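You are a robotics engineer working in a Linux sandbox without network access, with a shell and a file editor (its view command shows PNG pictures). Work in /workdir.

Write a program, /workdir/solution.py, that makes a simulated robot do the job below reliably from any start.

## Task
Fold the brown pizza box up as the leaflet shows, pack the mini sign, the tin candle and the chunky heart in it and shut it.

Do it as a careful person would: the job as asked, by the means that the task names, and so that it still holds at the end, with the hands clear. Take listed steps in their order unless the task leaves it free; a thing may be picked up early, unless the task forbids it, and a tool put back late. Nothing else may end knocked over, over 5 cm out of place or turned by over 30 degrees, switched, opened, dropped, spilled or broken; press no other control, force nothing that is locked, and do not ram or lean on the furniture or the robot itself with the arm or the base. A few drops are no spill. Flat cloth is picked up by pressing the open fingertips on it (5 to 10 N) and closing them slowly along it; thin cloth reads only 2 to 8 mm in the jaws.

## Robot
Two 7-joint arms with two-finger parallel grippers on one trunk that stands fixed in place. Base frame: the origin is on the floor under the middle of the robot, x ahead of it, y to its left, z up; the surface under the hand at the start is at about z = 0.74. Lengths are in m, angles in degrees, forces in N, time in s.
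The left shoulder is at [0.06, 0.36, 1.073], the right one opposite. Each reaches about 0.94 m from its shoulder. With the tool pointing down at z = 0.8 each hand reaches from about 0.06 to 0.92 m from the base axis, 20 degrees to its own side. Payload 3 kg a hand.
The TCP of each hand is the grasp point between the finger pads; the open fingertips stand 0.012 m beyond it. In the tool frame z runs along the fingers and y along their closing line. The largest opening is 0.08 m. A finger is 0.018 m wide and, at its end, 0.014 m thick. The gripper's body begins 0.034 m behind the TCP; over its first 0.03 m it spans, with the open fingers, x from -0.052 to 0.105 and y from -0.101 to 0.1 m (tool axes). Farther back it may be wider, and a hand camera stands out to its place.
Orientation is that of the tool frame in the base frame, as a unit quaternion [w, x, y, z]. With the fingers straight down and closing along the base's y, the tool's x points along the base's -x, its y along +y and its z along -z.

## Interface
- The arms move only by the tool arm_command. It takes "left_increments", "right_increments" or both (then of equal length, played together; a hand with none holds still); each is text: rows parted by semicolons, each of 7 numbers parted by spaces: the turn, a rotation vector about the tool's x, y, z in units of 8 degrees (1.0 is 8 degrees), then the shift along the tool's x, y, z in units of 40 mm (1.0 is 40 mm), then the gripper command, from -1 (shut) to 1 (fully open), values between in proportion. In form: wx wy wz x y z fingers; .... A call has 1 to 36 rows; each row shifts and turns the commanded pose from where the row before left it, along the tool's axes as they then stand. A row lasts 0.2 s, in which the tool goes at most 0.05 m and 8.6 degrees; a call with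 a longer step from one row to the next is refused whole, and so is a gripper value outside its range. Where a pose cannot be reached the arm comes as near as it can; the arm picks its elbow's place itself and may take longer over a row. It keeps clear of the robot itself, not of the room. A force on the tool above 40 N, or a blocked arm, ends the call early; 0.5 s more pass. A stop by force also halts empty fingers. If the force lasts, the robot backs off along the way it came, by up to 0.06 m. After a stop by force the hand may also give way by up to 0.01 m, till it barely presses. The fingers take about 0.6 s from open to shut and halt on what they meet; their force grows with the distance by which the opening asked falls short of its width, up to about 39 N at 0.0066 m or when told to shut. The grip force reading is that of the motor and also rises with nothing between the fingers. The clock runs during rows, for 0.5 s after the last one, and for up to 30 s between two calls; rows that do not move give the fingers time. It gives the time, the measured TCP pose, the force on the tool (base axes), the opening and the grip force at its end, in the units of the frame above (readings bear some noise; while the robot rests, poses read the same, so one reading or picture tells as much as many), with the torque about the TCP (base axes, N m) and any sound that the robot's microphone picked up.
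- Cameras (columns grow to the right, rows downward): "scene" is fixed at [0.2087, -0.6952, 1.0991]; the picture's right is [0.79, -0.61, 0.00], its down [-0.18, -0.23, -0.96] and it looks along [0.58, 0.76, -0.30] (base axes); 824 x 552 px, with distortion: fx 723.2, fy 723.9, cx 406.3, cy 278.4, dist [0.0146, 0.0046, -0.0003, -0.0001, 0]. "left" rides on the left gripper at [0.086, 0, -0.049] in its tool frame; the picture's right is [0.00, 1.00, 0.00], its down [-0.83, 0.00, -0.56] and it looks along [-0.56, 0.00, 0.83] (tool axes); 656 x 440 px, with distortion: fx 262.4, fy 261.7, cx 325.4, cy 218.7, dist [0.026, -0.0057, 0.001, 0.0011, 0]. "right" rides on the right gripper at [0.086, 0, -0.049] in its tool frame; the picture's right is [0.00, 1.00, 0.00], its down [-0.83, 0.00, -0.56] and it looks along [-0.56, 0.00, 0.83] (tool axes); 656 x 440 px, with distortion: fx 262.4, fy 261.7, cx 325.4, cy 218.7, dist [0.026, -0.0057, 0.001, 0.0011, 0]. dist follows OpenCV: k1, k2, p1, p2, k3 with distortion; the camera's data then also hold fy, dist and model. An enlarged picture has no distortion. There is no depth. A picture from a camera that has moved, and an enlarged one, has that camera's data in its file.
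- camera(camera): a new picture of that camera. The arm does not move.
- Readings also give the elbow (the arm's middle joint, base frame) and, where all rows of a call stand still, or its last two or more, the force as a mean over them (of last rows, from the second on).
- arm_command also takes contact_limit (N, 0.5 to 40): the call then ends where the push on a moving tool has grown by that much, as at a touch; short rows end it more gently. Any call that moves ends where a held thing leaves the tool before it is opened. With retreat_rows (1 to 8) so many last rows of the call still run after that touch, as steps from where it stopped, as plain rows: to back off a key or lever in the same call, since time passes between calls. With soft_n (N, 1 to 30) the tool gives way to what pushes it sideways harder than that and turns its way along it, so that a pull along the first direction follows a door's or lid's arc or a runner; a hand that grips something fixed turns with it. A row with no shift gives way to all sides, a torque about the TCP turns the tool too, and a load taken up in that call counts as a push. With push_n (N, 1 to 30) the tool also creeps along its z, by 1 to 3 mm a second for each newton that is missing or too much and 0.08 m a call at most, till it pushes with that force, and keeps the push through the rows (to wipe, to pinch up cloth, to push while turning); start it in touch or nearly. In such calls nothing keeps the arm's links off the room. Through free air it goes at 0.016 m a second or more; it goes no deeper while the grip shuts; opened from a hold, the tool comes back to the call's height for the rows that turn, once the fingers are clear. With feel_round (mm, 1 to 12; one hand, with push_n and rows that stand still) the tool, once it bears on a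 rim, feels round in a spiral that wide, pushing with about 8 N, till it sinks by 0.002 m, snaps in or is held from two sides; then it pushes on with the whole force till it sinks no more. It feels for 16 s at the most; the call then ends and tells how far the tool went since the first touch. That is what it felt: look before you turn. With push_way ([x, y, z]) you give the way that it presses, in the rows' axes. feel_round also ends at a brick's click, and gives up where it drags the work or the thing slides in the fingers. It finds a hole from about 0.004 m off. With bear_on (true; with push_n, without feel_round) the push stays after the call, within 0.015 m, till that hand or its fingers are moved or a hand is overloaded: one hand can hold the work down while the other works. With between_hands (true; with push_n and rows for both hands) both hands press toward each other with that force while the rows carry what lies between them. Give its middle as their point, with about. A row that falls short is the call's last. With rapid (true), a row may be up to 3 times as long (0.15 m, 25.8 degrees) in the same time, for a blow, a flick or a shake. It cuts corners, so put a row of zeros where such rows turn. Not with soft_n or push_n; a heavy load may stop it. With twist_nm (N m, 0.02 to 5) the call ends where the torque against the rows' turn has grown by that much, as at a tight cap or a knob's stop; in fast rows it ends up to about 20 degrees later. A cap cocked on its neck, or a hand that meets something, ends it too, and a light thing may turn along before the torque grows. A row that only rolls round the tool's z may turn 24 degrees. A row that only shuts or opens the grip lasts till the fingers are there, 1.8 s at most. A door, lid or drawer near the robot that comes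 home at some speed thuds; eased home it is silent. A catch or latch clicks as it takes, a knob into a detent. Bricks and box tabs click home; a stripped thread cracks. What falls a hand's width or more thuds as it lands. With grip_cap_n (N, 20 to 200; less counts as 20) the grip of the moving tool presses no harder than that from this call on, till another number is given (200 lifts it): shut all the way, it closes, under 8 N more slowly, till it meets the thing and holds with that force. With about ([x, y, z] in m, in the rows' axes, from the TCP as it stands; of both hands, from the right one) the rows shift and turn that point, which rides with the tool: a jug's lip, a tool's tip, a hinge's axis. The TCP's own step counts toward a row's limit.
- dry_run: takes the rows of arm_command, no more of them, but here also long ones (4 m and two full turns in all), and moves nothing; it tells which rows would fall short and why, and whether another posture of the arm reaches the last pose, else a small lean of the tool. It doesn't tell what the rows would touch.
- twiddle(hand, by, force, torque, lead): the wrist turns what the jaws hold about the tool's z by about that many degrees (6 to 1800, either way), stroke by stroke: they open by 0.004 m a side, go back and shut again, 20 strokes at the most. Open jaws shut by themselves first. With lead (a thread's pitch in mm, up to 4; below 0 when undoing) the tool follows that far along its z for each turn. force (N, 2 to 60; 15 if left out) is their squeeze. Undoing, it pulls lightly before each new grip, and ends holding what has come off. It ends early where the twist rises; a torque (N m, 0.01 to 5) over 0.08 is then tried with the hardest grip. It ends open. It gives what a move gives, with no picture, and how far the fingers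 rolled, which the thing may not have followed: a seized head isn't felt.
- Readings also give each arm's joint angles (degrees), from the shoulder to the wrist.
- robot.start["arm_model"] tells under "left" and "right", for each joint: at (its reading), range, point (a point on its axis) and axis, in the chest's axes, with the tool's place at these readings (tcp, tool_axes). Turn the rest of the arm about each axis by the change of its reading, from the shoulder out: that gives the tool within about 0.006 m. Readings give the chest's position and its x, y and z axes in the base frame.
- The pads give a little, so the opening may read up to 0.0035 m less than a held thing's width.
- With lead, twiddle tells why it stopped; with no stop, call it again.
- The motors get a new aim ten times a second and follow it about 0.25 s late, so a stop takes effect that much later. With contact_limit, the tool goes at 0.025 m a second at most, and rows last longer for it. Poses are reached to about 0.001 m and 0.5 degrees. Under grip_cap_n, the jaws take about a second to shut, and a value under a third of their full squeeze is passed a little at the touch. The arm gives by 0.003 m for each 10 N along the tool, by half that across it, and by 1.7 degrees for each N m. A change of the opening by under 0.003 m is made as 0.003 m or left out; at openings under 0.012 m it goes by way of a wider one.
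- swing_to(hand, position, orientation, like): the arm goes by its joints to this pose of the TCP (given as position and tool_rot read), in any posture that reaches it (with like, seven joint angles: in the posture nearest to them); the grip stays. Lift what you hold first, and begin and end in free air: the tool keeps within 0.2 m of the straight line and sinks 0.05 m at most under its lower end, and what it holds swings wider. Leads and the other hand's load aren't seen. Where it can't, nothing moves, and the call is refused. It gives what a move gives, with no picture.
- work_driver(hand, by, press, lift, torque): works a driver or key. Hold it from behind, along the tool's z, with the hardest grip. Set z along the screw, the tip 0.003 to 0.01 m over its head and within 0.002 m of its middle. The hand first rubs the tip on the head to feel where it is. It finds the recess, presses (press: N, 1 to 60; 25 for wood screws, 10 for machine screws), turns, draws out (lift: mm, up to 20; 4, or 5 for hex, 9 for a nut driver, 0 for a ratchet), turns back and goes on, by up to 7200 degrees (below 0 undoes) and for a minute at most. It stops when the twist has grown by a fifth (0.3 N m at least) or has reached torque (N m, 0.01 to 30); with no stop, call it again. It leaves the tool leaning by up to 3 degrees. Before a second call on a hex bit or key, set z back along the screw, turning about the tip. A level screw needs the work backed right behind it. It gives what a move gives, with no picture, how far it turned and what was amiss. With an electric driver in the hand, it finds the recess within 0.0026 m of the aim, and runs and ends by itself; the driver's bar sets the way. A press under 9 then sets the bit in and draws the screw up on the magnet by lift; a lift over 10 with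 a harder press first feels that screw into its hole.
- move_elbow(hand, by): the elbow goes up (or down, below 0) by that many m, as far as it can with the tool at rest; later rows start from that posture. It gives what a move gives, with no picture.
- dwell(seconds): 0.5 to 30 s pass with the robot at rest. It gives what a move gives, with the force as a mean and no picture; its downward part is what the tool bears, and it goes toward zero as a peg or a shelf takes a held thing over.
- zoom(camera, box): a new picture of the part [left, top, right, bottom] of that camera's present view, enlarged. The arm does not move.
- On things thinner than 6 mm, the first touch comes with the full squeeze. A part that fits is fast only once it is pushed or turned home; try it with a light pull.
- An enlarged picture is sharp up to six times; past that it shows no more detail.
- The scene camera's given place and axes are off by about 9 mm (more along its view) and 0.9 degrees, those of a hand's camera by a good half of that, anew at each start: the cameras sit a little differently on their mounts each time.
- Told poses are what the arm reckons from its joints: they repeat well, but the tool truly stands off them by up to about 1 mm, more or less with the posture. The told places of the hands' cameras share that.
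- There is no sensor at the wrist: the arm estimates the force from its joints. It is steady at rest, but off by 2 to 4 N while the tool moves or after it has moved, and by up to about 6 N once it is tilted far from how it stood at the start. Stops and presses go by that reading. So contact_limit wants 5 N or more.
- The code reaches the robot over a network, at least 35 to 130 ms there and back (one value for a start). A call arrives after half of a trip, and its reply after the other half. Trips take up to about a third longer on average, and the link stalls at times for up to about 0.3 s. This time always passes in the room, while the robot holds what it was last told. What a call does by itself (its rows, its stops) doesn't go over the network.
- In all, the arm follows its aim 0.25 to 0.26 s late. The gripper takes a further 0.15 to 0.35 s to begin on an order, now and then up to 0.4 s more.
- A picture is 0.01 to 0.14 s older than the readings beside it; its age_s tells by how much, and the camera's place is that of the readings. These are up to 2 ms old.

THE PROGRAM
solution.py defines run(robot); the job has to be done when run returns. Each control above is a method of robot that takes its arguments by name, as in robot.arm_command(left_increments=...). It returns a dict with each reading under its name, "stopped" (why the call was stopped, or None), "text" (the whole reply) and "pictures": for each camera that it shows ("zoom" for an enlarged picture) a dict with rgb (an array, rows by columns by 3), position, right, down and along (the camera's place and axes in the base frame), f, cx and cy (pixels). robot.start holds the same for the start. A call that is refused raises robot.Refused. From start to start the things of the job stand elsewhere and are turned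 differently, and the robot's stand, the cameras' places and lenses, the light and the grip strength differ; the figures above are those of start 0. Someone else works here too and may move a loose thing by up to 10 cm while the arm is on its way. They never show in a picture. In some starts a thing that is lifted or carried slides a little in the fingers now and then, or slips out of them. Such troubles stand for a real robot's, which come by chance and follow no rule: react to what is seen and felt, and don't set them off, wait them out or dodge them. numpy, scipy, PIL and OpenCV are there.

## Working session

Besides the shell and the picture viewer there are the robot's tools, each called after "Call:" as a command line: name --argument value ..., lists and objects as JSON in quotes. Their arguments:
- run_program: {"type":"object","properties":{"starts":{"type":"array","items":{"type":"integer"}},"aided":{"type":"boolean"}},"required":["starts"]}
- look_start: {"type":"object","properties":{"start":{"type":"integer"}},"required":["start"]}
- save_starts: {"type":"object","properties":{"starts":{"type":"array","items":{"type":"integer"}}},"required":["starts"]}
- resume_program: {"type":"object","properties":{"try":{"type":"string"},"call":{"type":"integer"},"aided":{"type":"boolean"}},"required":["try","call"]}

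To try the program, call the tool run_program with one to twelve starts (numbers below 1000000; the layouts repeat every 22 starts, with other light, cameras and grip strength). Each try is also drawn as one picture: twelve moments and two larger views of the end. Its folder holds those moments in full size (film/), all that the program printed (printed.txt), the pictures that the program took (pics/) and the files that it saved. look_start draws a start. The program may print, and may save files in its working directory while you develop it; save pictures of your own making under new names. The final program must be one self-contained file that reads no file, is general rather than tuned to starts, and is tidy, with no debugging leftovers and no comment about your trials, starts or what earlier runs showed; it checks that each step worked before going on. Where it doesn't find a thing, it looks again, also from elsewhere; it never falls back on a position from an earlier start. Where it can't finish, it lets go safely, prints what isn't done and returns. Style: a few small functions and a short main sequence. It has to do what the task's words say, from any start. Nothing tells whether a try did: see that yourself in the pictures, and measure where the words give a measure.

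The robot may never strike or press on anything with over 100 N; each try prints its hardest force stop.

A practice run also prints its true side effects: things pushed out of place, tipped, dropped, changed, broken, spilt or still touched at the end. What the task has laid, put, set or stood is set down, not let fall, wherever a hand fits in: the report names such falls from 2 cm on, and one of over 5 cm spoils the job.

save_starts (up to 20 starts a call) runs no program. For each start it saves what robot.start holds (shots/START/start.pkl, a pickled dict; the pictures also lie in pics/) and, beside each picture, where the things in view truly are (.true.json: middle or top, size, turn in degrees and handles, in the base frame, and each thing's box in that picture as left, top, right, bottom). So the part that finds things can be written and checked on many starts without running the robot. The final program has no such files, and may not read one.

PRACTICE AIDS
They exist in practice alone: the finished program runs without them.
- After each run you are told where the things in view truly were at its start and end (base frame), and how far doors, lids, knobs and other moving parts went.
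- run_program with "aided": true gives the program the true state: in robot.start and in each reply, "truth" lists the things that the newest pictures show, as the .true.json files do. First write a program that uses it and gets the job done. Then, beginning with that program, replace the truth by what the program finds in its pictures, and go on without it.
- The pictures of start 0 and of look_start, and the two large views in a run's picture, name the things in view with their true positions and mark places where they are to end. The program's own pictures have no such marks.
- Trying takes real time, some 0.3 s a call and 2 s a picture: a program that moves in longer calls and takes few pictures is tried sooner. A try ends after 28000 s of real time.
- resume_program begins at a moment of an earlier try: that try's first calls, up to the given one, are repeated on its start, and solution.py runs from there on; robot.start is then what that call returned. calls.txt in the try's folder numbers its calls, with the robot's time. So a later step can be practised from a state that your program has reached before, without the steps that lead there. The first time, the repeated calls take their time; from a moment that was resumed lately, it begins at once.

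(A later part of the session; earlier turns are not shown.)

```bash
cd /workdir && sed -n 900,1200p solution.py
```

```text
def route(job):
    """The places on the box's way to its station. The open blank is dragged there as it lies, and then squared up."""
    stop = job.station.sub(0, -137, job.box.yaw - job.station.yaw).sub(0, 137, 0)
    direct = job.locked or (abs(stop.o - job.box.o)[:2] < (25, 12)).all()
    return [job.box, job.station] if direct else [job.box, stop, job.station]


def workroom(job):
    """The map of distances from where no item may stand: round the folding station, and on the box's way there."""
    places = route(job)
    legs = [[start.toward(end, share) for share in np.linspace(0, 1, 15)] for start, end in zip(places, places[1:])]
    polygons = [outline for leg in legs for frame in leg for outline in job.box.moved(frame).outlines()]
    for frames, shapes in (([job.station], WORKROOM), (legs[-1], PUSHROOM)):
        polygons += [np.array([frame.at(*corner) for corner in shape]) for frame in frames for shape in shapes]
    return distances(polygons)


def least(plan, points):
    return plan[tuple(np.clip(cells(points).round().astype(int), 0, np.subtract(plan.shape, 1)).T)].min()


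def parking_place(job, grip):
    """The nearest place out of the way to set the item down on, and the tilt to do it with.

    It is best taken later with an upright hand. Where room is short, the hand tilts a little to reach further."""
    item, hand, obstacles, room = grip.item, grip.hand, obstacles_to(job, grip.item), workroom(job)
    places = grid(XS, YS)[::2, ::2]
    places = places[job.table.holds(places, 24) & (room[::2, ::2] > 30) & (norm(places - hand.shoulder[:2], axis=-1) < 815)]
    costs = norm(places - item.frame.o[:2], axis=1) + 10 * np.maximum(norm(places - hand.shoulder[:2], axis=1) - 765, 0)
    options = sorted((cost + abs(by) / 2, *place, item.frame.yaw + by) for cost, place in zip(costs, places) for by in range(-180, 180, 20))
    for margin, tilt in ((25, 0), (15, 0), (9, 0), (9, -8), (9, 8)):
        held, later = Grip(hand, item, grip.heading, grip.pitch + tilt), Grip(hand, item, grip.heading, tilt)
        for frame in (Frame(*pose) for _, *pose in options):
            points = item.points(frame)
            if (least(room, points) > 13 and job.table.holds(points, -5).all() and gap(points, obstacles) > margin + 10
                    and held.clearance(frame, obstacles) > margin and later.clearance(frame, obstacles) > margin
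                    and hand.can(*way_to(job, hand, held.pose(frame), TOP + 70), held.pose(frame))):
                return frame, tilt
    return item.frame, 0


def park(job, grip):
    frame, tilt = parking_place(job, grip)
    grip.pitch += tilt
    lower(job, grip, frame, 0)
    release(job, grip, frame, 20)


def retrieve(job, hand, item):
    """Lift out an item that has fallen into the box or against it, and set it on the table."""
    for _ in range(3):
        views = []
        for heading in (-90, 0, 90):
            hand.go(hand.above(170), ROOM.tool(*item.frame.o[:2], 170, 180 - 60 * hand.side + heading))
            views.append(job.view(hand))
        for view, other in product(views, job.packed):
            view.hide(other.points(other.frame))
        patch = item.patch(views, job.box)
        if patch is None:
            return
        item.frame = Frame(*cv2.minAreaRect(patch[:, :2].astype(np.float32))[0], 0)
        stances = product(range(0, 360, 10), (80, 72, 64, 54, 44), (14, 9, 4))
        grip = choose_grip(job, item, [Snatch(hand, item, patch, *stance) for stance in stances])
        p, R, w = grip.pose(item.frame)
        hand.go((p - 100 * R[:, 2], R, w), (p - 50 * R[:, 2], R, w))
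        hand.go((p, R, w), step=4, contact_limit=7)
        hand.jaws(0)
        if grip.holds():
            return park(job, grip)
        hand.jaws(w)


def recover(job, hand, item):
    """Deal with an item that has left the fingers: near the box, it may have fallen into it."""
    print('The %s slipped from the fingers; looking for it again.' % item.name)
    if job.locked and norm((hand.p - job.box.o)[:2]) < 170:
        item.frame = Frame(*hand.p[:2], 0)
        hand.jaws(80)
        with suppress(Unfinished):
            retrieve(job, hand, item)


def carry(job, item, put):
    """Pick the item and put it somewhere. If that goes wrong, set it aside or let go of it low, and find it again."""
    with suppress(Stopped):
        grip = pick(job, item)
        with suppress(Stopped):
            return put(job, grip)
        if grip.holds():
            with suppress(Stopped):
                return park(job, grip)
            grip.hand.touch(90)
        else:
            recover(job, grip.hand, item)
    job.let_go()
    job.search(item)


def make_room(job):
    """Move the items that are in the way of the folding."""
    for _ in range(14):
        room = workroom(job)
        blocking = [item for item in job.items if least(room, item.points(item.frame)) < 6]
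        if not blocking:
            return
        carry(job, min(blocking, key=lambda item: item.frame.o[0]), park)
    raise Unfinished('there is no room to fold the box')


def put_in_box(job, grip):
    """Set the item on its spot in the box. One that is held askew, or meets something, is set aside for a new grip."""
    item, (x, y, heading) = grip.item, grip.item.spot
    frame = job.box.sub(x, y, heading - grip.heading)
    if grip.pitch or lower(job, grip, frame, 3) > 9:
        return park(job, grip)
    release(job, grip, frame, 7)


def pack(job, item):
    for _ in range(14):
        carry(job, item, put_in_box)
        job.look({})
        x, y, _ = job.box.local(item.points(item.frame)).T
        if abs(x).max() < 80 and -88 < y.min() and y.max() < 78:
            return job.packed.append(item)
    raise Unfinished('the %s is not in the box' % item.name)


# ------------------------------------------------------------------ folding

FRONT = {'front wall': 89.3, 'wall top': 90, 'inner wall': 89.3}
TRAY = {**FRONT, 'far side': 89, 'near side': 89, 'far front ear': 90, 'near front ear': 90}


def hold(hand, box, x, y, heading, lean=0, width=80, z=3):
    """Press the fingertips on the card and keep pressing, so that the box stays put."""
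    hand.enter(box.tool(x, y, z + 3 + 9 * sin(lean), heading, lean * vec(cos(heading), sin(heading)), width))
    hand.touch()
    out = (hand.p - hand.shoulder) * (1, 1, 0)
    hand.go((hand.p - 2.4 * out / norm(out), None, None), STILL, STILL, STILL, push=vec(0, 0, -28), bear_on=True)


class Pad:
    """A hand that works a panel with the pad of its outer finger. The crease's frame has x pointing outward."""

    def __init__(self, hand, crease, v, heading, slant):
        self.hand, self.crease, self.v, self.slant = hand, crease, v, slant
        self.A = attitude(heading, slant * cos(heading), slant * sin(heading))
        hand.way_out = crease.R @ vec(25, 0, 0)

    def tip(self, width):
        return vec(9 * np.sign(self.slant), np.sign(self.A[0, 1]) * width / 2, 12)

    def stance(self, angle, under):
        """The lean and the opening that keep the rest of the hand clear at this angle of the panel."""
        return np.interp(angle, (40, 135), (20 if under else 3, 22)), np.interp(angle, (45, 100), (80, 45))

    def pose(self, u, z, angle=0, under=False):
        lean, width = self.stance(angle, under)
        R = self.crease.R @ turn(0, lean, 0) @ self.A
        return self.crease.at(u, self.v, z) - R @ self.tip(width), R, width

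    def where(self):
        return self.crease.local(self.hand.point(*self.tip(self.hand.width)))


class Flank(Pad):
    """The same with the flanks of both fingers."""

    def __init__(self, hand, crease, v):
        super().__init__(hand, crease, v, 0, 0)

    def tip(self, width):
        return vec(-9, 0, 12)

    def stance(self, angle, under):
        return np.interp(angle, (8, 55), (0, 20)), 14


def bite(pad, length, force):
    """Set the fingertip on the table beside the panel's edge and push against the edge. Gives the table's level."""
    pad.hand.go(pad.pose(length + 4, 5))
    pad.hand.touch()
    level, beyond = pad.where()[2], pad.hand.p + pad.crease.R @ vec(-9, 0, 0)
    # Feel for the edge twice: a touch read too early would leave a gap, across which the push would strike it.
    for _ in range(2):
        pad.hand.go((beyond, None, None), step=0.6, contact_limit=7)
    pad.hand.go(*[STILL] * 6, push=pad.crease.R @ vec(-force, 0, -4))
    return level


def lift_edge(pad, length):
    """Raise a flat panel's edge by friction, so that it stays a little up and a fingertip gets under it."""
    hand, R = pad.hand, pad.crease.R
    hand.enter(pad.pose(length + 4, 5))
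    for force in (15, 17, 19, 21):
        level = bite(pad, length, force)
        (u, _, z), start = pad.where(), hand.p
        first, last = np.degrees(np.arcsin(np.clip([(z - level) / length, 21 / length], 0, 1)))
        arc = [length * vec(cos(a) - cos(first), 0, sin(a) - sin(first)) for a in np.linspace(first, last, 9)[1:]]
        hand.go(*[(start + R @ d, None, None) for d in arc], push=R @ vec(-force, 0, 0))
        slipped = u + arc[-1][0] - pad.where()[0]
        hand.leave(R @ vec(22 + max(slipped, 0), 0, 0))
        if slipped < 4:
            return
        hand.go(pad.pose(length + 4, 12))
    raise Stopped("the fingertip kept slipping off the panel's edge")


def bend(pad, length, now, top, overhangs=False):
    """Carry a panel from the angle `now` round to `top`, and ease it back to where it comes to rest."""
    hand, under, offset = pad.hand, overhangs or now > 14, 0

    def at(angle):
        lean = pad.stance(angle, under)[0]
        lap = np.interp(angle, (35, 70), (12 if under else 4, 8))
        r, lower = (length, lap) if angle < 90 - lean else (length - lap, 0)
        u = r * cos(angle) + 1.5 * sin(angle) - lower * sin(lean) - np.interp(angle, (35, 90), (3, 0) if under else (0, -5))
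        z = r * sin(angle) + 1.5 - 1.5 * cos(angle) - lower * cos(lean)
        p, R, w = pad.pose(u, z if overhangs or not under else max(z, 3), angle, under)
        return p + offset, R, w

    if under:
        hand.enter(pad.pose(length + 8, -12 if overhangs else 5, 0, under))
        hand.go(at(0 if overhangs else 10), step=8)
    else:
        lift_edge(pad, length)
        bite(pad, length, 15)
        offset = hand.p - at(4)[0]
    hand.go(*[at(a) for a in np.r_[np.arange(8, 50, 5), np.linspace(53, top - 15, 12), np.linspace(top - 14, top, 12)]], STILL, STILL, STILL)
    hand.go(*[at(a) for a in np.linspace(top, 0.55 * top - 6, 7)])


# The sides are bent nearly flat, so that they spring back to upright.
def fold_far_side(left, right, box):
    hold(right, box, -30, -30, 235, 20)
    bend(Pad(left, box.sub(86.6, 0, 0), 48, 94, 12), 48, box.angles.get('far side', 0), 173)


def fold_near_side(left, right, box):
    hold(left, box, 20, 55, 90)
    bend(Pad(right, box.sub(-86.6, 0, 180), 68, 90, 15), 48, 0, 173, overhangs=True)


def sweep_ear(hand, box, ear, heading, lean, top):
    """Swing an ear inward with the shut fingers, which just touch its outer face all the way."""
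    s, e = np.sign(PANELS[ear][3][0][0]), PANELS[ear][2][1]
    corners = grid((9, -9), (14, -14), (0, -25)).reshape(-1, 3) @ attitude(heading, *lean).T
    way = []
    for angle in (-60, -45, -30, -20, *np.linspace(-10, top, 17)):
        angles = {PANELS[ear][0]: 88, ear: angle}
        spot, outward = carried(ear, angles, 111 * s, e * np.interp(angle, (-60, -10), (116, 132.2))), -folded(ear, angles)[0][:, 2]
        tip, level = vec(*spot[:2], 25), outward * (1, 1, 0)
        way.append(box.tool(*(tip - level * ((tip + corners - spot) @ outward).min() / (level @ outward)), heading, lean, 0))
    hand.enter(way[0], height=90, aside=0)
    hand.go(*way[1:], STILL, *way[-2:10:-2])
    hand.shift(vec(0, 0, 65))


def fold_front_ears(left, right, box):
    hold(right, box, 0, -175, 270)
    for ear in ('far front ear', 'near front ear'):
        sweep_ear(left, box, ear, 90, (0, 15), 150)


def strip_point(wall, kink, r=191.5):
    """A point of the inner wall's outer face, with the front wall raised by `wall` and its top bent by `kink`."""
    inner = min(14, kink / 2)
    return carried('inner wall', {'front wall': wall, 'wall top': kink - inner, 'inner wall': inner}, 0, r)


def crease_front(left, right, box):
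    """Bend the front strip at its top. Each round leaves its end higher, so that the next has a safer hold."""
    hold(right, box, 0, -70, 270)
    pad = Pad(left, box.sub(0, 91.5, 90), -6, 90, -6)
    left.enter(pad.pose(104, 5))
    for rest, *stages in (((0, 0), (4, 8), (6, 17), (2, 8)), ((0, 2), (4, 10), (7, 22), (8, 32), (3, 18)),
                          ((1, 6), (4, 14), (8, 26), (13, 38), (19, 50), (25, 58), (14, 38))):
        bite(pad, 100, 13)
        origin = left.p + left.R @ pad.tip(80) - box.R @ strip_point(*rest)
        leans = [box.R @ turn(-0.6 * wall, 0, 0) @ box.R.T @ left.R for wall, _ in stages]
        left.go(*[(origin + box.R @ strip_point(*stage) - R @ pad.tip(80), R, None) for stage, R in zip(stages, leans)], step=4)
        left.leave(left.way_out)


def roll_front(left, right, box):
    """Roll the front strip over the ears with one finger, while the other raises the front wall from behind."""
    def curl(wall, kink, width=0, lean=18):
        point = strip_point(wall, kink) - 13 * vec(0, sin(18), cos(18)) if wall + kink < 72 else strip_point(wall, kink, 178.5)
        return box.tool(0, *point[1:], 180, (0, lean), width, (0, -width / 2 - 14, 10))

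    def astride(y, z, width, lean):
        return box.tool(0, y, z, 180, (0, lean), width, (0, width / 2, 12))

    hold(right, box, 0, -70, 270)
    left.enter(box.tool(0, 198, 13, 180, (0, 18), 0, (0, -14, 10)), height=110, aside=0)
    left.go(curl(6, 26), curl(18, 45), curl(30, 58, 14, 25), curl(45, 65, 44, 38), step=4, swing=4)
    raised, pressed = astride(95.5, 42, 40, 40), astride(94.5, 41, 40, 14)
    left.go(astride(134, 35, 44, 40), astride(126, 32, 44, 40), astride(112, 38, 42, 40), raised, step=4)
    # The first press sets the sides upright, and easing off lets the ears slip back against the front wall.
```

```bash
cd /workdir && sed -n 1200,1472p solution.py
```

```text
    # The first press sets the sides upright, and easing off lets the ears slip back against the front wall.
    left.go(pressed, STILL, raised, STILL, pressed, swing=4)
    # The inner wall may jam on the ears; each new push then works it further down.
    down = [astride(94, 35, 37, 14), astride(93, 27, 32, 15), astride(93, 16, 28, 18)]
    if left.go(*down, step=2, contact_limit=20) and all(left.go(down[-1], step=1, contact_limit=26) for _ in range(4)):
        raise Stopped('the ears are in the way of the inner wall')
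    right.leave(vec(0, 0, 75))
    right.shift(vec(0, -150, 45))
    lock_front(left, box)


def lock_front(left, box):
    """Squeeze the inner wall against the front wall, and press its tabs into their slots with the palm."""
    def pinch(width, lean=0, z=11):
        return box.tool(0, 80, z + 10 * sin(lean), 180, (0, lean), width)

    left.go(pinch(28, -3, 15), pinch(28), swing=3)
    left.jaws(0)
    for tries_left in range(5, -1, -1):
        if left.width < 10.5:
            break
        if not tries_left:
            raise Stopped('the inner wall is stuck')
        # Rocking the hand lifts the tabs over the base.
        left.go(pinch(0, 8), STILL, STILL, pinch(0), STILL, STILL, swing=3)
    left.jaws(8)
    left.touch(8)
    left.press(15)
    # The jaws only just hold the wall, and each change of their opening lets it slip down between them.
    clicks = left.clicks
    for width in (7, 8) * 4:
        if left.clicks < clicks + 2:
            left.go((None, None, width), *[STILL] * 5, push=vec(0, 0, -30))
    left.go((None, None, 12), *[STILL] * 5, push=vec(0, 0, -30))


def fold_back_ears(left, right, box):
    hold(left, box, 0, 85.5, 90, z=52)
    for ear, lean in (('far back ear', -10), ('near back ear', 6)):
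        sweep_ear(right, box, ear, 270, (lean, -20), 176)


# The wings are bent no further than needed: it is their spring against the side walls that holds the lid shut.
def fold_far_wing(left, right, box):
    hold(left, box, -20, -203, 141, 22, 60)
    bend(Pad(right, box.sub(82, 0, 0), -271, 270, 18), 40.3, box.angles.get('far wing', 0), 104)


def fold_near_wing(left, right, box):
    hold(left, box, 18, -167, 88, 22, 65)
    bend(Pad(right, box.sub(-82, 0, 180), 270, 90, 10), 40.3, 0, 104, overhangs=True)


def fold_flap(left, right, box):
    hold(left, box, 0, -178, 98, 19)
    bend(Flank(right, box.sub(0, -312.5, -90), 25), 39.2, box.angles.get('flap', 0), 170)


def pinch_front(left, box):
    left.enter(box.tool(0, 88, 28, 180, width=36), 90, 0)
    left.jaws(0)
    if not 6 < left.width < 14:
        raise Stopped('the front wall is not between the fingers')


def lid_point(wall, lid, r=312.5):
    return carried('lid', {'back wall': wall, 'lid': lid}, 0, -r)


def lift_lid(left, right, box):
    """Lift the lid by its flap, which bends the back wall enough for a finger to get under the lid."""
    def at(angle, width=None):
        lean = angle * 0.47
        p = lid_point(angle, 0, 312.5 + min(4, angle / 2)) + 1.5 * vec(0, sin(angle), cos(angle)) + 11 * vec(0, sin(lean), cos(lean))
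        return box.tool(0, *p[1:], 180, (0, lean), width)

    now = box.angles.get('back wall', 0)
    pinch_front(left, box)
    left.press(10, bear_on=True)
    right.enter(at(now, 30), 90, 0)
    right.jaws(0)
    if right.width < 1:
        raise Stopped('the flap is not between the fingers')
    right.go(*[at(a) for a in np.r_[np.arange(now + 4, 68, 4), 68, np.arange(62, 16, -4)]])
    right.jaws(30)


def raise_back(left, right, box):
    """Push the lid over with the flank of the shut fingers, so that the back wall stays raised."""
    def at(total):
        lid = np.interp(total, (now, now + 15, 90, 138), (box.angles['lid'], 5, 5, 53))
        # The fingers reach only a little below the lid's end at first, which keeps the hand's body off the flap.
        lap = np.interp(total, (15, 58, 75, 150), (19, 14, 30, 50))
        p = lid_point(total - lid, lid) - lap * vec(0, -sin(28), cos(28)) if total < 62 else lid_point(total - lid, lid, 312.5 - lap)
        return box.tool(0, *p[1:], 270, (0, -28), 0, (-9, 0, 12))

    left.enter(box.tool(0, 86.5, 60, 90, (0, 30), 0, (-9, 0, 12)), 90)
    left.touch(14)
    left.press(20, bear_on=True)
    now = box.angles['back wall'] + box.angles['lid']
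    p, R, w = at(now)
    right.way_out = box.R @ vec(0, -40, 0)
    right.enter((p + right.way_out, R, w), 130)
    right.go((p, R, w), step=8)
    right.go(*[at(a) for a in np.r_[np.arange(now, 138, 3), 138, np.arange(132, 44, -6)]])


def slide_tray(left, right, box, goal):
    pinch_front(left, box)
    p, R = goal.at(*box.local(left.p)), goal.R @ box.R.T @ left.R
    left.shift(vec(0, 0, 1))
    left.go((p + vec(0, 0, 1), R, None), (p, R, None), STILL, step=8, swing=2)
    left.jaws(36)


# ------------------------------------------------------------------ shutting

def at_wing(box, hand, wall, lid, wing, out):
    """The hand's shut fingers at the outer face of the wing on its side, `out` away from it."""
    s = -hand.side
    name, heading, lean = ('far wing', 375, (36, -4)) if s > 0 else ('near wing', 165, (-36, -4))
    corner = min(grid((9, -9), (14, -14), [12]).reshape(-1, 3), key=lambda c: s * (attitude(heading, *lean) @ c)[0])
    spot = carried(name, {'back wall': wall, 'lid': lid, name: wing}, 109 * s, -274.7)
    return box.tool(*(spot + vec(s * out, 0, 0)), heading, lean, 0, corner)


def tuck_wings(left, right, box):
    """Carry the lid forward by its wings, squeeze them in, and lower them inside the side walls."""
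    wall, lid = box.angles['back wall'], box.angles['lid']
    left.swing(left.p, left.R, ELBOW_LEVEL)
    for hand in (left, right):
        p, R, w = at_wing(box, hand, wall, lid, 40, 40)
        hand.way_out = box.R @ vec(-40 * hand.side, 0, 0)
        hand.go(hand.above(280), (p + vec(0, 0, 100), R, w), (p, R, w))
    # The hold is light until the lid stands upright: a tight one would drag the box along.
    stages = [vec(wall, lid, 40, 40)]
    for rows, *stage in ((4, wall, lid, 40, 2), (5, wall, lid, 66, -1.5), (20, 78, 33, 66, -1.5), (7, 85, 36, 95, -3),
                         (4, 88, 46, 95, -3), (9, 88, 71, 95, -3), (2, 88, 71, 95, 8), (1, 88, 71, 95, 30)):
        stages += list(np.linspace(stages[-1], stage, rows + 1)[1:])
    play({hand: [at_wing(box, hand, *stage) for stage in stages] for hand in (left, right)})


def press_lid(left, right, box):
    """Bring the lid down, with the flap pushed in behind the front wall."""
    def on_lid(total):
        return box.tool(20, *lid_point(88, total - 88, 263)[1:], 270, (0, -20), 0, (-9, 0, 12))

    def at_flap(y, z):
        return box.tool(-30, y, z, 90, (0, 32), 0, (-9, 0, 12))

    right.go(on_lid(135), on_lid(150))
    right.go(on_lid(164), STILL, step=5)
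    left.go(at_flap(115, 140), at_flap(113, 67))
    left.go(at_flap(76, 67), STILL, step=6)
    right.go(on_lid(171), STILL, step=4)
    left.go(at_flap(100, 70), at_flap(104, 110), step=10)
    right.go(on_lid(176), on_lid(182), STILL, step=4)
    right.shift(vec(0, 0, 10), step=3)


# ------------------------------------------------------------------ the job

def drag(left, right, box, goal):
    """Slide the open blank with a fingertip of each hand pressed on it."""
    spots = {left: (-20, 65, (4, 5)), right: (0, -260, (-15, -12))}
    for hand, (x, y, lean) in spots.items():
        hand.enter(box.tool(x, y, 9, 180, lean, 0))
        hand.touch(14)
    count = int(max(norm(box.at(x, y) - goal.at(x, y)) for x, y, _ in spots.values()) / 5) + 2
    frames = [box.toward(goal, share) for share in np.linspace(0, 1, count + 1)]
    play({hand: [(hand.p + frame.at(x, y) - box.at(x, y), hand.R, 0) for frame in frames] for hand, (x, y, _) in spots.items()}, push_n=6)


def square_up(left, right, box, goal):
    """Turn and shift the open blank into line by pushing its edges with the fingertips, just above the table."""
    goal = goal.sub(0, goal.local(box.at(0, -80))[1] + 80, 0)
    edges = {left: (82.5, 175), right: (122.3, -241)}
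    wanted = [box.local(goal.at(0, y))[0] for _, y in edges.values()]
    # A push at one end moves the other end the opposite way, which the side to push from has to allow for.
    sides = dict(zip(edges, np.where(vec([2.2, 0.84], [0.84, 3.8]) @ wanted > 0, -1, 1)))

    def beside(hand, frame, gap, z=1.7):
        (x, y), s = edges[hand], sides[hand]
        stretch = max(0, norm((box.at(s * x, y) - hand.shoulder)[:2]) - 765) / 3
        return frame.tool(s * (x + gap), y, z, 180, (-3 * s - stretch, 0), 0, (9 * s, 0, 12))

    for hand in edges:
        hand.enter(beside(hand, box, 6, 8))
    frames = [box.toward(goal, share) for share in np.linspace(0, 1, int(max(np.abs(wanted)) / 5) + 3)]
    play({hand: [beside(hand, box, 6, 4), beside(hand, box, 6), beside(hand, box, 3), *[beside(hand, frame, 0) for frame in frames + [goal]],
                 beside(hand, goal, 4), beside(hand, goal, 4, 20)] for hand in edges})


def attempt(job, posture, move, *args):
    """Make a move with both hands, and take them off the work however it went."""
    with suppress(Stopped):
        job.stand_back(posture)
        move(job.left, job.right, job.box, *args)
    job.let_go()


def align(job, slack):
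    """Bring the box to within `slack` of its station."""
    for _ in range(10):
        if job.stances is OVER_BLANK:
            make_room(job)
        if all((abs(job.box.at(0, y) - job.station.at(0, y))[:2] < (slack, 3 * slack)).all() for y in (0, -270)):
            return
        _, goal, *beyond = route(job)
        attempt(job, ELBOWS_UP, slide_tray if job.locked else drag if beyond else square_up, goal)
        job.box = job.box.moved(goal)
        job.look({})
    raise Unfinished('the box could not be moved into place')


def fold(job, move, expected, done, slack=25):
    """Make a move until the creases' angles are seen to be as `done` wants them. It should leave them as `expected`."""
    for tries_left in range(6, -1, -1):
        if done(defaultdict(float, job.box.angles)):
            return
        if tries_left:
            align(job, slack)
            attempt(job, ELBOWS_OUT, move)
            job.look(expected)
    raise Unfinished('"%s" did not work' % move.__name__.replace('_', ' '))


def fold_tray(job):
    table = job.table
    job.station = Frame(table.near + 93, min(np.clip(table.right + 480, 110, 140), table.left - 220), 0)
    fold(job, fold_far_side, {'far side': 88, 'far front ear': -34, 'far back ear': -34}, lambda a: a['far side'] > 78, slack=6)
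    fold(job, fold_near_side, {'near side': 88, 'near front ear': -34, 'near back ear': -34}, lambda a: a['near side'] > 70)
    fold(job, fold_front_ears, {'far front ear': 72, 'near front ear': 72}, lambda a: min(a['far front ear'], a['near front ear']) > 45)
    fold(job, crease_front, {'wall top': 21, 'front wall': 4, 'inner wall': 0}, lambda a: carried('inner wall', a, 0, 191.5)[2] > 18)
    fold(job, roll_front, FRONT, lambda a: a['front wall'] > 75 and job.left.clicks + job.right.clicks >= 2)
    job.box, job.locked = job.box.bent(TRAY), TRAY
    fold(job, fold_back_ears, {'far back ear': 90, 'near back ear': 90}, lambda a: min(a['far back ear'], a['near back ear']) > 45)


def fold_lid(job):
    fold(job, fold_far_wing, {'far wing': 50}, lambda a: a['far wing'] > 36)
    fold(job, fold_near_wing, {'near wing': 50}, lambda a: a['near wing'] > 36, slack=15)
    fold(job, fold_flap, {'flap': 88}, lambda a: a['flap'] > 65)
    fold(job, lift_lid, {'back wall': 15, 'lid': 0}, lambda a: a['back wall'] + a['lid'] > 8)
    job.stances = OVER_TRAY
    fold(job, raise_back, {'back wall': 42, 'lid': 19}, lambda a: a['back wall'] > 28)


def pack_items(job):
    job.station, job.stances = Frame(job.table.near + 76, np.interp(job.table.near, (455, 555), (-30, 45)), -60), OVER_STATION
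    align(job, 12)
    for item in job.items:
        pack(job, item)


def shut_lid(job):
    wings = {'far wing': 88, 'near wing': 88}
    fold(job, tuck_wings, {'lid': 70, 'back wall': 87, **wings}, lambda a: a['back wall'] + a['lid'] > 135)
    fold(job, press_lid, {'lid': 91, 'back wall': 90, 'flap': 94, **wings},
         lambda a: a['back wall'] + a['lid'] > 174 and a['flap'] > 12 and min(map(a.get, wings)) > 65, slack=np.inf)


def run(robot):
    job = Job(robot)
    steps = [('find the things', Job.survey), ('fold the tray', fold_tray), ('fold the lid and the back wall', fold_lid),
             ('pack the items', pack_items), ('shut the lid', shut_lid)]
    try:
        while steps:
            steps[0][1](job)
            steps.pop(0)
    except (Unfinished, Stopped, robot.Refused) as trouble:
        print('Not done: %s (%s).' % (', '.join(name for name, _ in steps), trouble))
    job.let_go()
```

Call:
run_program --starts '[7021,7022,7023,7024,7025,7026,7027,7028,7029,7030,7031,7032]'

```text
start 7021: the program ran to its end; ended at 960 s after 414 calls; force stops 0; side effects: none; picture: runs/185_start7021/film.png
truly, at the start (base frame, m): brown pizza box middle [0.686, 0.124, 0.741], turned -177.0 degrees; mini sign middle [0.883, -0.27, 0.751], turned 90.0 degrees; brown pizza box inside top [0.686, 0.123, 0.743], turned -177.0 degrees; tin candle middle [0.52, -0.265, 0.756], turned -45.0 degrees; chunky heart middle [0.555, 0.321, 0.75], turned -93.0 degrees; brown pizza box wall top middle [0.677, 0.267, 0.741], turned to -0.0 degrees (shut 90.0, open 0.0); brown pizza box inner wall middle [0.676, 0.294, 0.741], turned to 0.0 degrees (shut 90.0, open 0.0); brown pizza box front wall middle [0.679, 0.24, 0.741], turned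 to -0.0 degrees (shut 90.0, open 0.0); brown pizza box lid flap middle [0.705, -0.207, 0.741], turned to 0.0 degrees (shut 90.0, open 0.0); brown pizza box right front ear middle [0.569, 0.235, 0.741], turned to -0.0 degrees (shut 90.0, open 0.0); brown pizza box left front ear middle [0.789, 0.248, 0.741], turned to -0.0 degrees (shut 90.0, open 0.0); brown pizza box right lid wing middle [0.598, -0.111, 0.741], turned to 0.0 degrees (shut 90.0, open 0.0); brown pizza box right side middle [0.575, 0.118, 0.741], turned to 0.0 degrees (shut 90.0, open 0.0); brown pizza box lid middle [0.699, -0.102, 0.741], turned to 0.0 degrees (shut 90.0, open 0.0); tea towel middle [0.608, -0.557, 0.757], its own corners [[0.734, -0.555, 0.742], [0.639, -0.547, 0.741], [0.485, -0.625, 0.741], [0.557, -0.515, 0.755]], 19% lying open; brown pizza box left side middle [0.796, 0.131, 0.741], turned to 0.0 degrees (shut 90.0, open 0.0)
truly, at the end (base frame, m): brown pizza box middle [0.536, -0.031, 0.741], turned 122.0 degrees; brown pizza box inside top [0.535, -0.032, 0.743], turned 122.0 degrees; brown pizza box lid middle [0.533, -0.033, 0.786], turned to 91.7 degrees (shut 90.0, open 0.0); brown pizza box wall top middle [0.612, 0.016, 0.79], turned to 82.9 degrees (shut 90.0, open 0.0); brown pizza box right lid wing middle [0.491, 0.038, 0.767], turned to 87.7 degrees (shut 90.0, open 0.0); brown pizza box right side middle [0.491, 0.043, 0.766], turned to 89.4 degrees (shut 90.0, open 0.0); brown pizza box left lid wing middle [0.578, -0.102, 0.767], turned to 87.7 degrees (shut 90.0, open 0.0); brown pizza box left side middle [0.582, -0.105, 0.766], turned to 89.4 degrees (shut 90.0, open 0.0); brown pizza box inner wall middle [0.608, 0.014, 0.767], turned to 96.1 degrees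 (shut 90.0, open 0.0); brown pizza box lid flap middle [0.604, 0.011, 0.763], turned to 94.5 degrees (shut 90.0, open 0.0); brown pizza box front wall middle [0.614, 0.018, 0.766], turned to 89.4 degrees (shut 90.0, open 0.0); brown pizza box right back ear middle [0.43, -0.027, 0.766], turned to 90.0 degrees (shut 90.0, open 0.0); brown pizza box back wall middle [0.459, -0.079, 0.766], turned to 90.5 degrees (shut 90.0, open 0.0); tea towel middle [0.608, -0.557, 0.757], its own corners [[0.734, -0.555, 0.742], [0.639, -0.547, 0.741], [0.485, -0.625, 0.741], [0.557, -0.515, 0.755]], 19% lying open; box leaflet middle [0.939, 0.03, 0.873], turned -85.0 degrees
truly, parts that move: brown pizza box wall top turns from 90 (shut) to 0 (open) degrees: -0 at the start, -0 to 88.2 on the way, 82.9 at the end; brown pizza box inner wall turns from 90 (shut) to 0 (open) degrees: 0 at the start, 0 to 120.9 on the way, 96.1 at the end; brown pizza box front wall turns from 90 (shut) to 0 (open) degrees: -0 at the start, -0 to 92 on the way, 89.4 at the end; brown pizza box lid flap turns from 90 (shut) to 0 (open) degrees: 0 at the start, 0 to 172 on the way, 94.5 at the end; brown pizza box right front ear turns from 90 (shut) to 0 (open) degrees: -0 at the start, -74.4 to 101 on the way, 89.6 at the end; brown pizza box left front ear turns from 90 (shut) to 0 (open) degrees: -0 at the start, -75.4 to 103.1 on the way, 89.6 at the end; brown pizza box right lid wing turns from 90 (shut) to 0 (open) degrees: 0 at the start, 0 to 95.8 on the way, 87.7 at the end; brown pizza box right side turns from 90 (shut) to 0 (open) degrees: 0 at the start, 0 to 159.8 on the way, 89.4 at the end

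start 7022: the program ran to its end; ended at 866 s after 385 calls; force stops 0; side effects: none; picture: runs/185_start7022/film.png
truly, at the start (base frame, m): brown pizza box middle [0.723, -0.142, 0.741], turned -175.0 degrees; mini sign middle [0.576, -0.48, 0.751], turned -153.0 degrees; brown pizza box inside top [0.723, -0.144, 0.743], turned -175.0 degrees; tin candle middle [0.553, -0.352, 0.756], turned 82.0 degrees; chunky heart middle [0.829, 0.226, 0.75], turned -1.0 degrees; brown pizza box inner wall middle [0.709, 0.027, 0.741], turned to 0.0 degrees (shut 90.0, open 0.0); brown pizza box right front ear middle [0.603, -0.034, 0.741], turned to -0.0 degrees (shut 90.0, open 0.0); brown pizza box wall top middle [0.711, 0.0, 0.741], turned to -0.0 degrees (shut 90.0, open 0.0); brown pizza box front wall middle [0.713, -0.027, 0.741], turned to -0.0 degrees (shut 90.0, open 0.0); brown pizza box right lid wing middle [0.641, -0.379, 0.741], turned to 0.0 degrees (shut 90.0, open 0.0); brown pizza box right back ear middle [0.622, -0.266, 0.741], turned to 0.0 degrees (shut 90.0, open 0.0); brown pizza box left front ear middle [0.823, -0.016, 0.741], turned to -0.0 degrees (shut 90.0, open 0.0); brown pizza box lid middle [0.741, -0.368, 0.741], turned to 0.0 degrees (shut 90.0, open 0.0); brown pizza box right side middle [0.613, -0.151, 0.741], turned to 0.0 degrees (shut 90.0, open 0.0); brown pizza box lid flap middle [0.75, -0.473, 0.741], turned to 0.0 degrees (shut 90.0, open 0.0); brown pizza box back wall middle [0.732, -0.258, 0.741], turned to -0.0 degrees (shut 90.0, open 0.0)
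truly, at the end (base frame, m): brown pizza box middle [0.585, 0.008, 0.741], turned 121.0 degrees; brown pizza box inside top [0.584, 0.008, 0.743], turned 121.0 degrees; brown pizza box lid middle [0.581, 0.006, 0.786], turned to 91.7 degrees (shut 90.0, open 0.0); brown pizza box wall top middle [0.661, 0.054, 0.79], turned to 82.8 degrees (shut 90.0, open 0.0); brown pizza box right lid wing middle [0.541, 0.078, 0.767], turned to 87.7 degrees (shut 90.0, open 0.0); brown pizza box right side middle [0.54, 0.083, 0.766], turned to 89.4 degrees (shut 90.0, open 0.0); brown pizza box left lid wing middle [0.626, -0.063, 0.767], turned to 87.7 degrees (shut 90.0, open 0.0); brown pizza box left side middle [0.63, -0.066, 0.766], turned to 89.4 degrees (shut 90.0, open 0.0); brown pizza box inner wall middle [0.658, 0.052, 0.767], turned to 96.2 degrees (shut 90.0, open 0.0); brown pizza box lid flap middle [0.653, 0.05, 0.763], turned to 93.2 degrees (shut 90.0, open 0.0); brown pizza box front wall middle [0.664, 0.056, 0.766], turned to 89.4 degrees (shut 90.0, open 0.0); brown pizza box left back ear middle [0.54, -0.088, 0.766], turned to 90.0 degrees (shut 90.0, open 0.0); brown pizza box back wall middle [0.507, -0.039, 0.766], turned to 90.5 degrees (shut 90.0, open 0.0); box leaflet middle [0.964, -0.154, 0.873], turned -88.0 degrees
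truly, parts that move: brown pizza box inner wall turns from 90 (shut) to 0 (open) degrees: 0 at the start, 0 to 120.9 on the way, 96.2 at the end; brown pizza box right front ear turns from 90 (shut) to 0 (open) degrees: -0 at the start, -74.4 to 100.6 on the way, 89.6 at the end; brown pizza box wall top turns from 90 (shut) to 0 (open) degrees: -0 at the start, -0 to 88.5 on the way, 82.8 at the end; brown pizza box front wall turns from 90 (shut) to 0 (open) degrees: -0 at the start, -0 to 92.1 on the way, 89.4 at the end; brown pizza box right lid wing turns from 90 (shut) to 0 (open) degrees: 0 at the start, 0 to 99.9 on the way, 87.7 at the end; brown pizza box right back ear turns from 90 (shut) to 0 (open) degrees: 0 at the start, -74.4 to 90 on the way, 90 at the end; brown pizza box left front ear turns from 90 (shut) to 0 (open) degrees: -0 at the start, -75.4 to 103.4 on the way, 89.6 at the end; brown pizza box lid turns from 90 (shut) to 0 (open) degrees: 0 at the start, -1 to 91.7 on the way, 91.7 at the end

start 7023: the program ran to its end; ended at 917 s after 412 calls; force stops 0; side effects: none; picture: runs/185_start7023/film.png
truly, at the start (base frame, m): brown pizza box middle [0.674, -0.013, 0.741], turned -171.0 degrees; mini sign middle [0.636, -0.451, 0.751], turned -148.0 degrees; brown pizza box inside top [0.674, -0.015, 0.743], turned -171.0 degrees; tin candle middle [0.804, -0.434, 0.756], turned -43.0 degrees; chunky heart middle [0.719, 0.238, 0.75], turned 158.0 degrees; brown pizza box right lid wing middle [0.609, -0.255, 0.741], turned to 0.0 degrees (shut 90.0, open 0.0); brown pizza box right front ear middle [0.546, 0.086, 0.741], turned to -0.0 degrees (shut 90.0, open 0.0); brown pizza box lid flap middle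 [0.725, -0.342, 0.741], turned to 0.0 degrees (shut 90.0, open 0.0); brown pizza box right side middle [0.564, -0.03, 0.741], turned to -0.0 degrees (shut 90.0, open 0.0); brown pizza box lid middle [0.708, -0.237, 0.741], turned to 0.0 degrees (shut 90.0, open 0.0); brown pizza box right back ear middle [0.582, -0.144, 0.741], turned to 0.0 degrees (shut 90.0, open 0.0); brown pizza box front wall middle [0.656, 0.101, 0.741], turned to -0.0 degrees (shut 90.0, open 0.0); brown pizza box wall top middle [0.652, 0.128, 0.741], turned to -0.0 degrees (shut 90.0, open 0.0); brown pizza box inner wall middle [0.648, 0.155, 0.741], turned to 0.0 degrees (shut 90.0, open 0.0)
truly, at the end (base frame, m): brown pizza box lid middle [0.628, 0.043, 0.786], turned to 91.7 degrees (shut 90.0, open 0.0); brown pizza box wall top middle [0.708, 0.091, 0.79], turned to 82.7 degrees (shut 90.0, open 0.0); brown pizza box right lid wing middle [0.588, 0.116, 0.767], turned to 87.7 degrees (shut 90.0, open 0.0); brown pizza box right side middle [0.588, 0.12, 0.766], turned to 89.4 degrees (shut 90.0, open 0.0); brown pizza box left lid wing middle [0.672, -0.027, 0.767], turned to 87.7 degrees (shut 90.0, open 0.0); brown pizza box left side middle [0.676, -0.029, 0.766], turned to 89.4 degrees (shut 90.0, open 0.0); brown pizza box inner wall middle [0.705, 0.089, 0.767], turned to 96.4 degrees (shut 90.0, open 0.0); brown pizza box lid flap middle [0.7, 0.086, 0.763], turned to 94.2 degrees (shut 90.0, open 0.0); brown pizza box front wall middle [0.711, 0.092, 0.766], turned to 89.4 degrees (shut 90.0, open 0.0); brown pizza box back wall middle [0.553, -0.001, 0.766], turned to 90.5 degrees (shut 90.0, open 0.0); box leaflet middle [0.984, -0.027, 0.873], turned -89.0 degrees
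truly, parts that move: brown pizza box right lid wing turns from 90 (shut) to 0 (open) degrees: 0 at the start, 0 to 89.2 on the way, 87.7 at the end; brown pizza box right front ear turns from 90 (shut) to 0 (open) degrees: -0 at the start, -73.3 to 99.7 on the way, 89.6 at the end; brown pizza box lid flap turns from 90 (shut) to 0 (open) degrees: 0 at the start, 0 to 172 on the way, 94.2 at the end; brown pizza box right side turns from 90 (shut) to 0 (open) degrees: -0 at the start, -0 to 159.4 on the way, 89.4 at the end; brown pizza box lid turns from 90 (shut) to 0 (open) degrees: 0 at the start, -1.2 to 91.7 on the way, 91.7 at the end; brown pizza box right back ear turns from 90 (shut) to 0 (open) degrees: 0 at the start, -73.3 to 90 on the way, 90 at the end; brown pizza box front wall turns from 90 (shut) to 0 (open) degrees: -0 at the start, -0 to 91.3 on the way, 89.4 at the end; brown pizza box wall top turns from 90 (shut) to 0 (open) degrees: -0 at the start, -0 to 88.6 on the way, 82.7 at the end

start 7024: the program ran to its end; ended at 963 s after 434 calls; force stops 0; side effects: none; picture: runs/185_start7024/film.png
truly, at the start (base frame, m): brown pizza box middle [0.574, 0.095, 0.741], turned -177.0 degrees; mini sign middle [0.618, -0.327, 0.751], turned -92.0 degrees; brown pizza box inside top [0.574, 0.094, 0.743], turned -177.0 degrees; tin candle middle [0.844, -0.317, 0.756], turned -105.0 degrees; chunky heart middle [0.659, 0.348, 0.75], turned 83.0 degrees; brown pizza box lid flap middle [0.593, -0.236, 0.741], turned to 0.0 degrees (shut 90.0, open 0.0); brown pizza box lid middle [0.587, -0.131, 0.741], turned to 0.0 degrees (shut 90.0, open 0.0); brown pizza box right lid wing middle [0.486, -0.139, 0.741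], turned to 0.0 degrees (shut 90.0, open 0.0); brown pizza box left lid wing middle [0.687, -0.128, 0.741], turned to 0.0 degrees (shut 90.0, open 0.0); brown pizza box front wall middle [0.567, 0.211, 0.741], turned to -0.0 degrees (shut 90.0, open 0.0); brown pizza box wall top middle [0.566, 0.238, 0.741], turned to -0.0 degrees (shut 90.0, open 0.0); brown pizza box left front ear middle [0.678, 0.219, 0.741], turned to -0.0 degrees (shut 90.0, open 0.0); brown pizza box inner wall middle [0.564, 0.265, 0.741], turned to 0.0 degrees (shut 90.0, open 0.0); brown pizza box left side middle [0.684, 0.102, 0.741], turned to 0.0 degrees (shut 90.0, open 0.0); brown pizza box right front ear middle [0.457, 0.206, 0.741], turned to -0.0 degrees (shut 90.0, open 0.0); brown pizza box back wall middle [0.58, -0.02, 0.741], turned to -0.0 degrees (shut 90.0, open 0.0)
truly, at the end (base frame, m): brown pizza box middle [0.536, -0.03, 0.741], turned 121.0 degrees; brown pizza box inside top [0.534, -0.031, 0.743], turned 121.0 degrees; brown pizza box lid middle [0.532, -0.032, 0.786], turned to 91.7 degrees (shut 90.0, open 0.0); brown pizza box wall top middle [0.612, 0.016, 0.79], turned to 86.3 degrees (shut 90.0, open 0.0); brown pizza box right lid wing middle [0.491, 0.04, 0.767], turned to 87.7 degrees (shut 90.0, open 0.0); brown pizza box right side middle [0.491, 0.044, 0.766], turned to 89.4 degrees (shut 90.0, open 0.0); brown pizza box right front ear middle [0.582, 0.065, 0.766], turned to 89.6 degrees (shut 90.0, open 0.0); brown pizza box left lid wing middle [0.577, -0.102, 0.767], turned to 87.8 degrees (shut 90.0, open 0.0); brown pizza box left side middle [0.581, -0.104, 0.766], turned to 89.4 degrees (shut 90.0, open 0.0); brown pizza box inner wall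 middle [0.608, 0.014, 0.766], turned to 92.8 degrees (shut 90.0, open 0.0); brown pizza box lid flap middle [0.604, 0.012, 0.763], turned to 94.0 degrees (shut 90.0, open 0.0); brown pizza box front wall middle [0.614, 0.018, 0.766], turned to 89.4 degrees (shut 90.0, open 0.0); brown pizza box back wall middle [0.458, -0.077, 0.766], turned to 90.5 degrees (shut 90.0, open 0.0); box leaflet middle [0.935, -0.007, 0.873], turned -84.0 degrees; tea towel middle [0.608, -0.557, 0.757], its own corners [[0.734, -0.555, 0.742], [0.639, -0.547, 0.741], [0.485, -0.625, 0.741], [0.557, -0.516, 0.755]], 19% lying open
truly, parts that move: brown pizza box lid flap turns from 90 (shut) to 0 (open) degrees: 0 at the start, 0 to 171.5 on the way, 94 at the end; brown pizza box lid turns from 90 (shut) to 0 (open) degrees: 0 at the start, -1.1 to 91.7 on the way, 91.7 at the end; brown pizza box right lid wing turns from 90 (shut) to 0 (open) degrees: 0 at the start, 0 to 96.7 on the way, 87.7 at the end; brown pizza box left lid wing turns from 90 (shut) to 0 (open) degrees: 0 at the start, 0 to 103.6 on the way, 87.8 at the end; brown pizza box front wall turns from 90 (shut) to 0 (open) degrees: -0 at the start, -0.1 to 91.6 on the way, 89.4 at the end; brown pizza box wall top turns from 90 (shut) to 0 (open) degrees: -0 at the start, -0 to 89.5 on the way, 86.3 at the end; brown pizza box left front ear turns from 90 (shut) to 0 (open) degrees: -0 at the start, -76.5 to 99.6 on the way, 89.6 at the end; brown pizza box inner wall turns from 90 (shut) to 0 (open) degrees: 0 at the start, 0 to 111.6 on the way, 92.8 at the end
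The tin candle slipped from the fingers; looking for it again.

start 7025: the program ran to its end; ended at 904 s after 402 calls; force stops 1, the hardest at 40 N; side effects: none; picture: runs/185_start7025/film.png
truly, at the start (base frame, m): brown pizza box middle [0.677, 0.002, 0.741], turned -175.0 degrees; mini sign middle [0.704, -0.484, 0.751], turned -45.0 degrees; brown pizza box inside top [0.677, 0.0, 0.743], turned -175.0 degrees; tin candle middle [0.903, -0.381, 0.756], turned -3.0 degrees; chunky heart middle [0.797, 0.251, 0.75], turned -23.0 degrees; brown pizza box right front ear middle [0.557, 0.109, 0.741], turned to -0.0 degrees (shut 90.0, open 0.0); brown pizza box inner wall middle [0.662, 0.171, 0.741], turned to 0.0 degrees (shut 90.0, open 0.0); brown pizza box wall top middle [0.665, 0.145, 0.741], turned to -0.0 degrees (shut 90.0, open 0.0); brown pizza box front wall middle [0.667, 0.117, 0.741], turned to -0.0 degrees (shut 90.0, open 0.0); brown pizza box right side middle [0.567, -0.008, 0.741], turned to 0.0 degrees (shut 90.0, open 0.0); brown pizza box left front ear middle [0.777, 0.129, 0.741], turned to -0.0 degrees (shut 90.0, open 0.0); tea towel middle [0.708, -0.657, 0.757], its own corners [[0.835, -0.655, 0.742], [0.739, -0.647, 0.741], [0.585, -0.725, 0.741], [0.657, -0.615, 0.755]], 19% lying open; brown pizza box left side middle [0.788, 0.012, 0.741], turned to 0.0 degrees (shut 90.0, open 0.0)
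truly, at the end (base frame, m): brown pizza box middle [0.632, 0.047, 0.741], turned 120.0 degrees; brown pizza box lid middle [0.628, 0.044, 0.786], turned to 91.7 degrees (shut 90.0, open 0.0); brown pizza box wall top middle [0.709, 0.091, 0.79], turned to 83.8 degrees (shut 90.0, open 0.0); brown pizza box right lid wing middle [0.589, 0.117, 0.767], turned to 87.7 degrees (shut 90.0, open 0.0); brown pizza box right side middle [0.589, 0.122, 0.766], turned to 89.4 degrees (shut 90.0, open 0.0); brown pizza box right front ear middle [0.68, 0.141, 0.766], turned to 89.6 degrees (shut 90.0, open 0.0); brown pizza box left lid wing middle [0.672, -0.026, 0.767], turned to 87.7 degrees (shut 90.0, open 0.0); brown pizza box left side middle [0.676, -0.028, 0.766], turned to 89.4 degrees (shut 90.0, open 0.0); brown pizza box inner wall middle [0.706, 0.089, 0.767], turned to 95.3 degrees (shut 90.0, open 0.0); brown pizza box lid flap middle [0.701, 0.086, 0.763], turned to 94.3 degrees (shut 90.0, open 0.0); brown pizza box front wall middle [0.712, 0.092, 0.766], turned to 89.4 degrees (shut 90.0, open 0.0); brown pizza box back wall middle [0.553, 0.001, 0.766], turned to 90.5 degrees (shut 90.0, open 0.0); box leaflet middle [1.041, 0.049, 0.873], turned -98.0 degrees
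truly, parts that move: brown pizza box right front ear turns from 90 (shut) to 0 (open) degrees: -0 at the start, -72.8 to 99.6 on the way, 89.6 at the end; brown pizza box inner wall turns from 90 (shut) to 0 (open) degrees: 0 at the start, 0 to 118.5 on the way, 95.3 at the end; brown pizza box wall top turns from 90 (shut) to 0 (open) degrees: -0 at the start, -0 to 89.1 on the way, 83.8 at the end; brown pizza box front wall turns from 90 (shut) to 0 (open) degrees: -0 at the start, -0 to 91.4 on the way, 89.4 at the end; brown pizza box right side turns from 90 (shut) to 0 (open) degrees: 0 at the start, 0 to 159.3 on the way, 89.4 at the end; brown pizza box left front ear turns from 90 (shut) to 0 (open) degrees: -0 at the start, -75.1 to 97.9 on the way, 89.6 at the end; brown pizza box left side turns from 90 (shut) to 0 (open) degrees: 0 at the start, 0 to 160 on the way, 89.4 at the end; brown pizza box right lid wing turns from 90 (shut) to 0 (open) degrees: 0 at the start, 0 to 94.7 on the way, 87.7 at the end

start 7026: the program ran to its end; ended at 930 s after 412 calls; force stops 0; side effects: none; picture: runs/185_start7026/film.png
truly, at the start (base frame, m): brown pizza box middle [0.713, 0.007, 0.741], turned -174.0 degrees; mini sign middle [0.608, -0.37, 0.751], turned 36.0 degrees; brown pizza box inside top [0.713, 0.005, 0.743], turned -174.0 degrees; tin candle middle [0.925, -0.337, 0.756], turned -84.0 degrees; chunky heart middle [0.644, 0.253, 0.75], turned 78.0 degrees; brown pizza box right front ear middle [0.591, 0.112, 0.741], turned to -0.0 degrees (shut 90.0, open 0.0); brown pizza box right lid wing middle [0.638, -0.232, 0.741], turned to 0.0 degrees (shut 90.0, open 0.0); brown pizza box right side middle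 [0.603, -0.005, 0.741], turned to 0.0 degrees (shut 90.0, open 0.0); brown pizza box front wall middle [0.701, 0.122, 0.741], turned to -0.0 degrees (shut 90.0, open 0.0); brown pizza box wall top middle [0.698, 0.149, 0.741], turned to -0.0 degrees (shut 90.0, open 0.0); brown pizza box right back ear middle [0.616, -0.119, 0.741], turned to 0.0 degrees (shut 90.0, open 0.0); brown pizza box inner wall middle [0.695, 0.176, 0.741], turned to 0.0 degrees (shut 90.0, open 0.0); brown pizza box lid middle [0.737, -0.218, 0.741], turned to 0.0 degrees (shut 90.0, open 0.0); brown pizza box lid flap middle [0.749, -0.323, 0.741], turned to 0.0 degrees (shut 90.0, open 0.0); brown pizza box back wall middle [0.726, -0.108, 0.741], turned to -0.0 degrees (shut 90.0, open 0.0); brown pizza box left front ear middle [0.81, 0.136, 0.741], turned to -0.0 degrees (shut 90.0, open 0.0)
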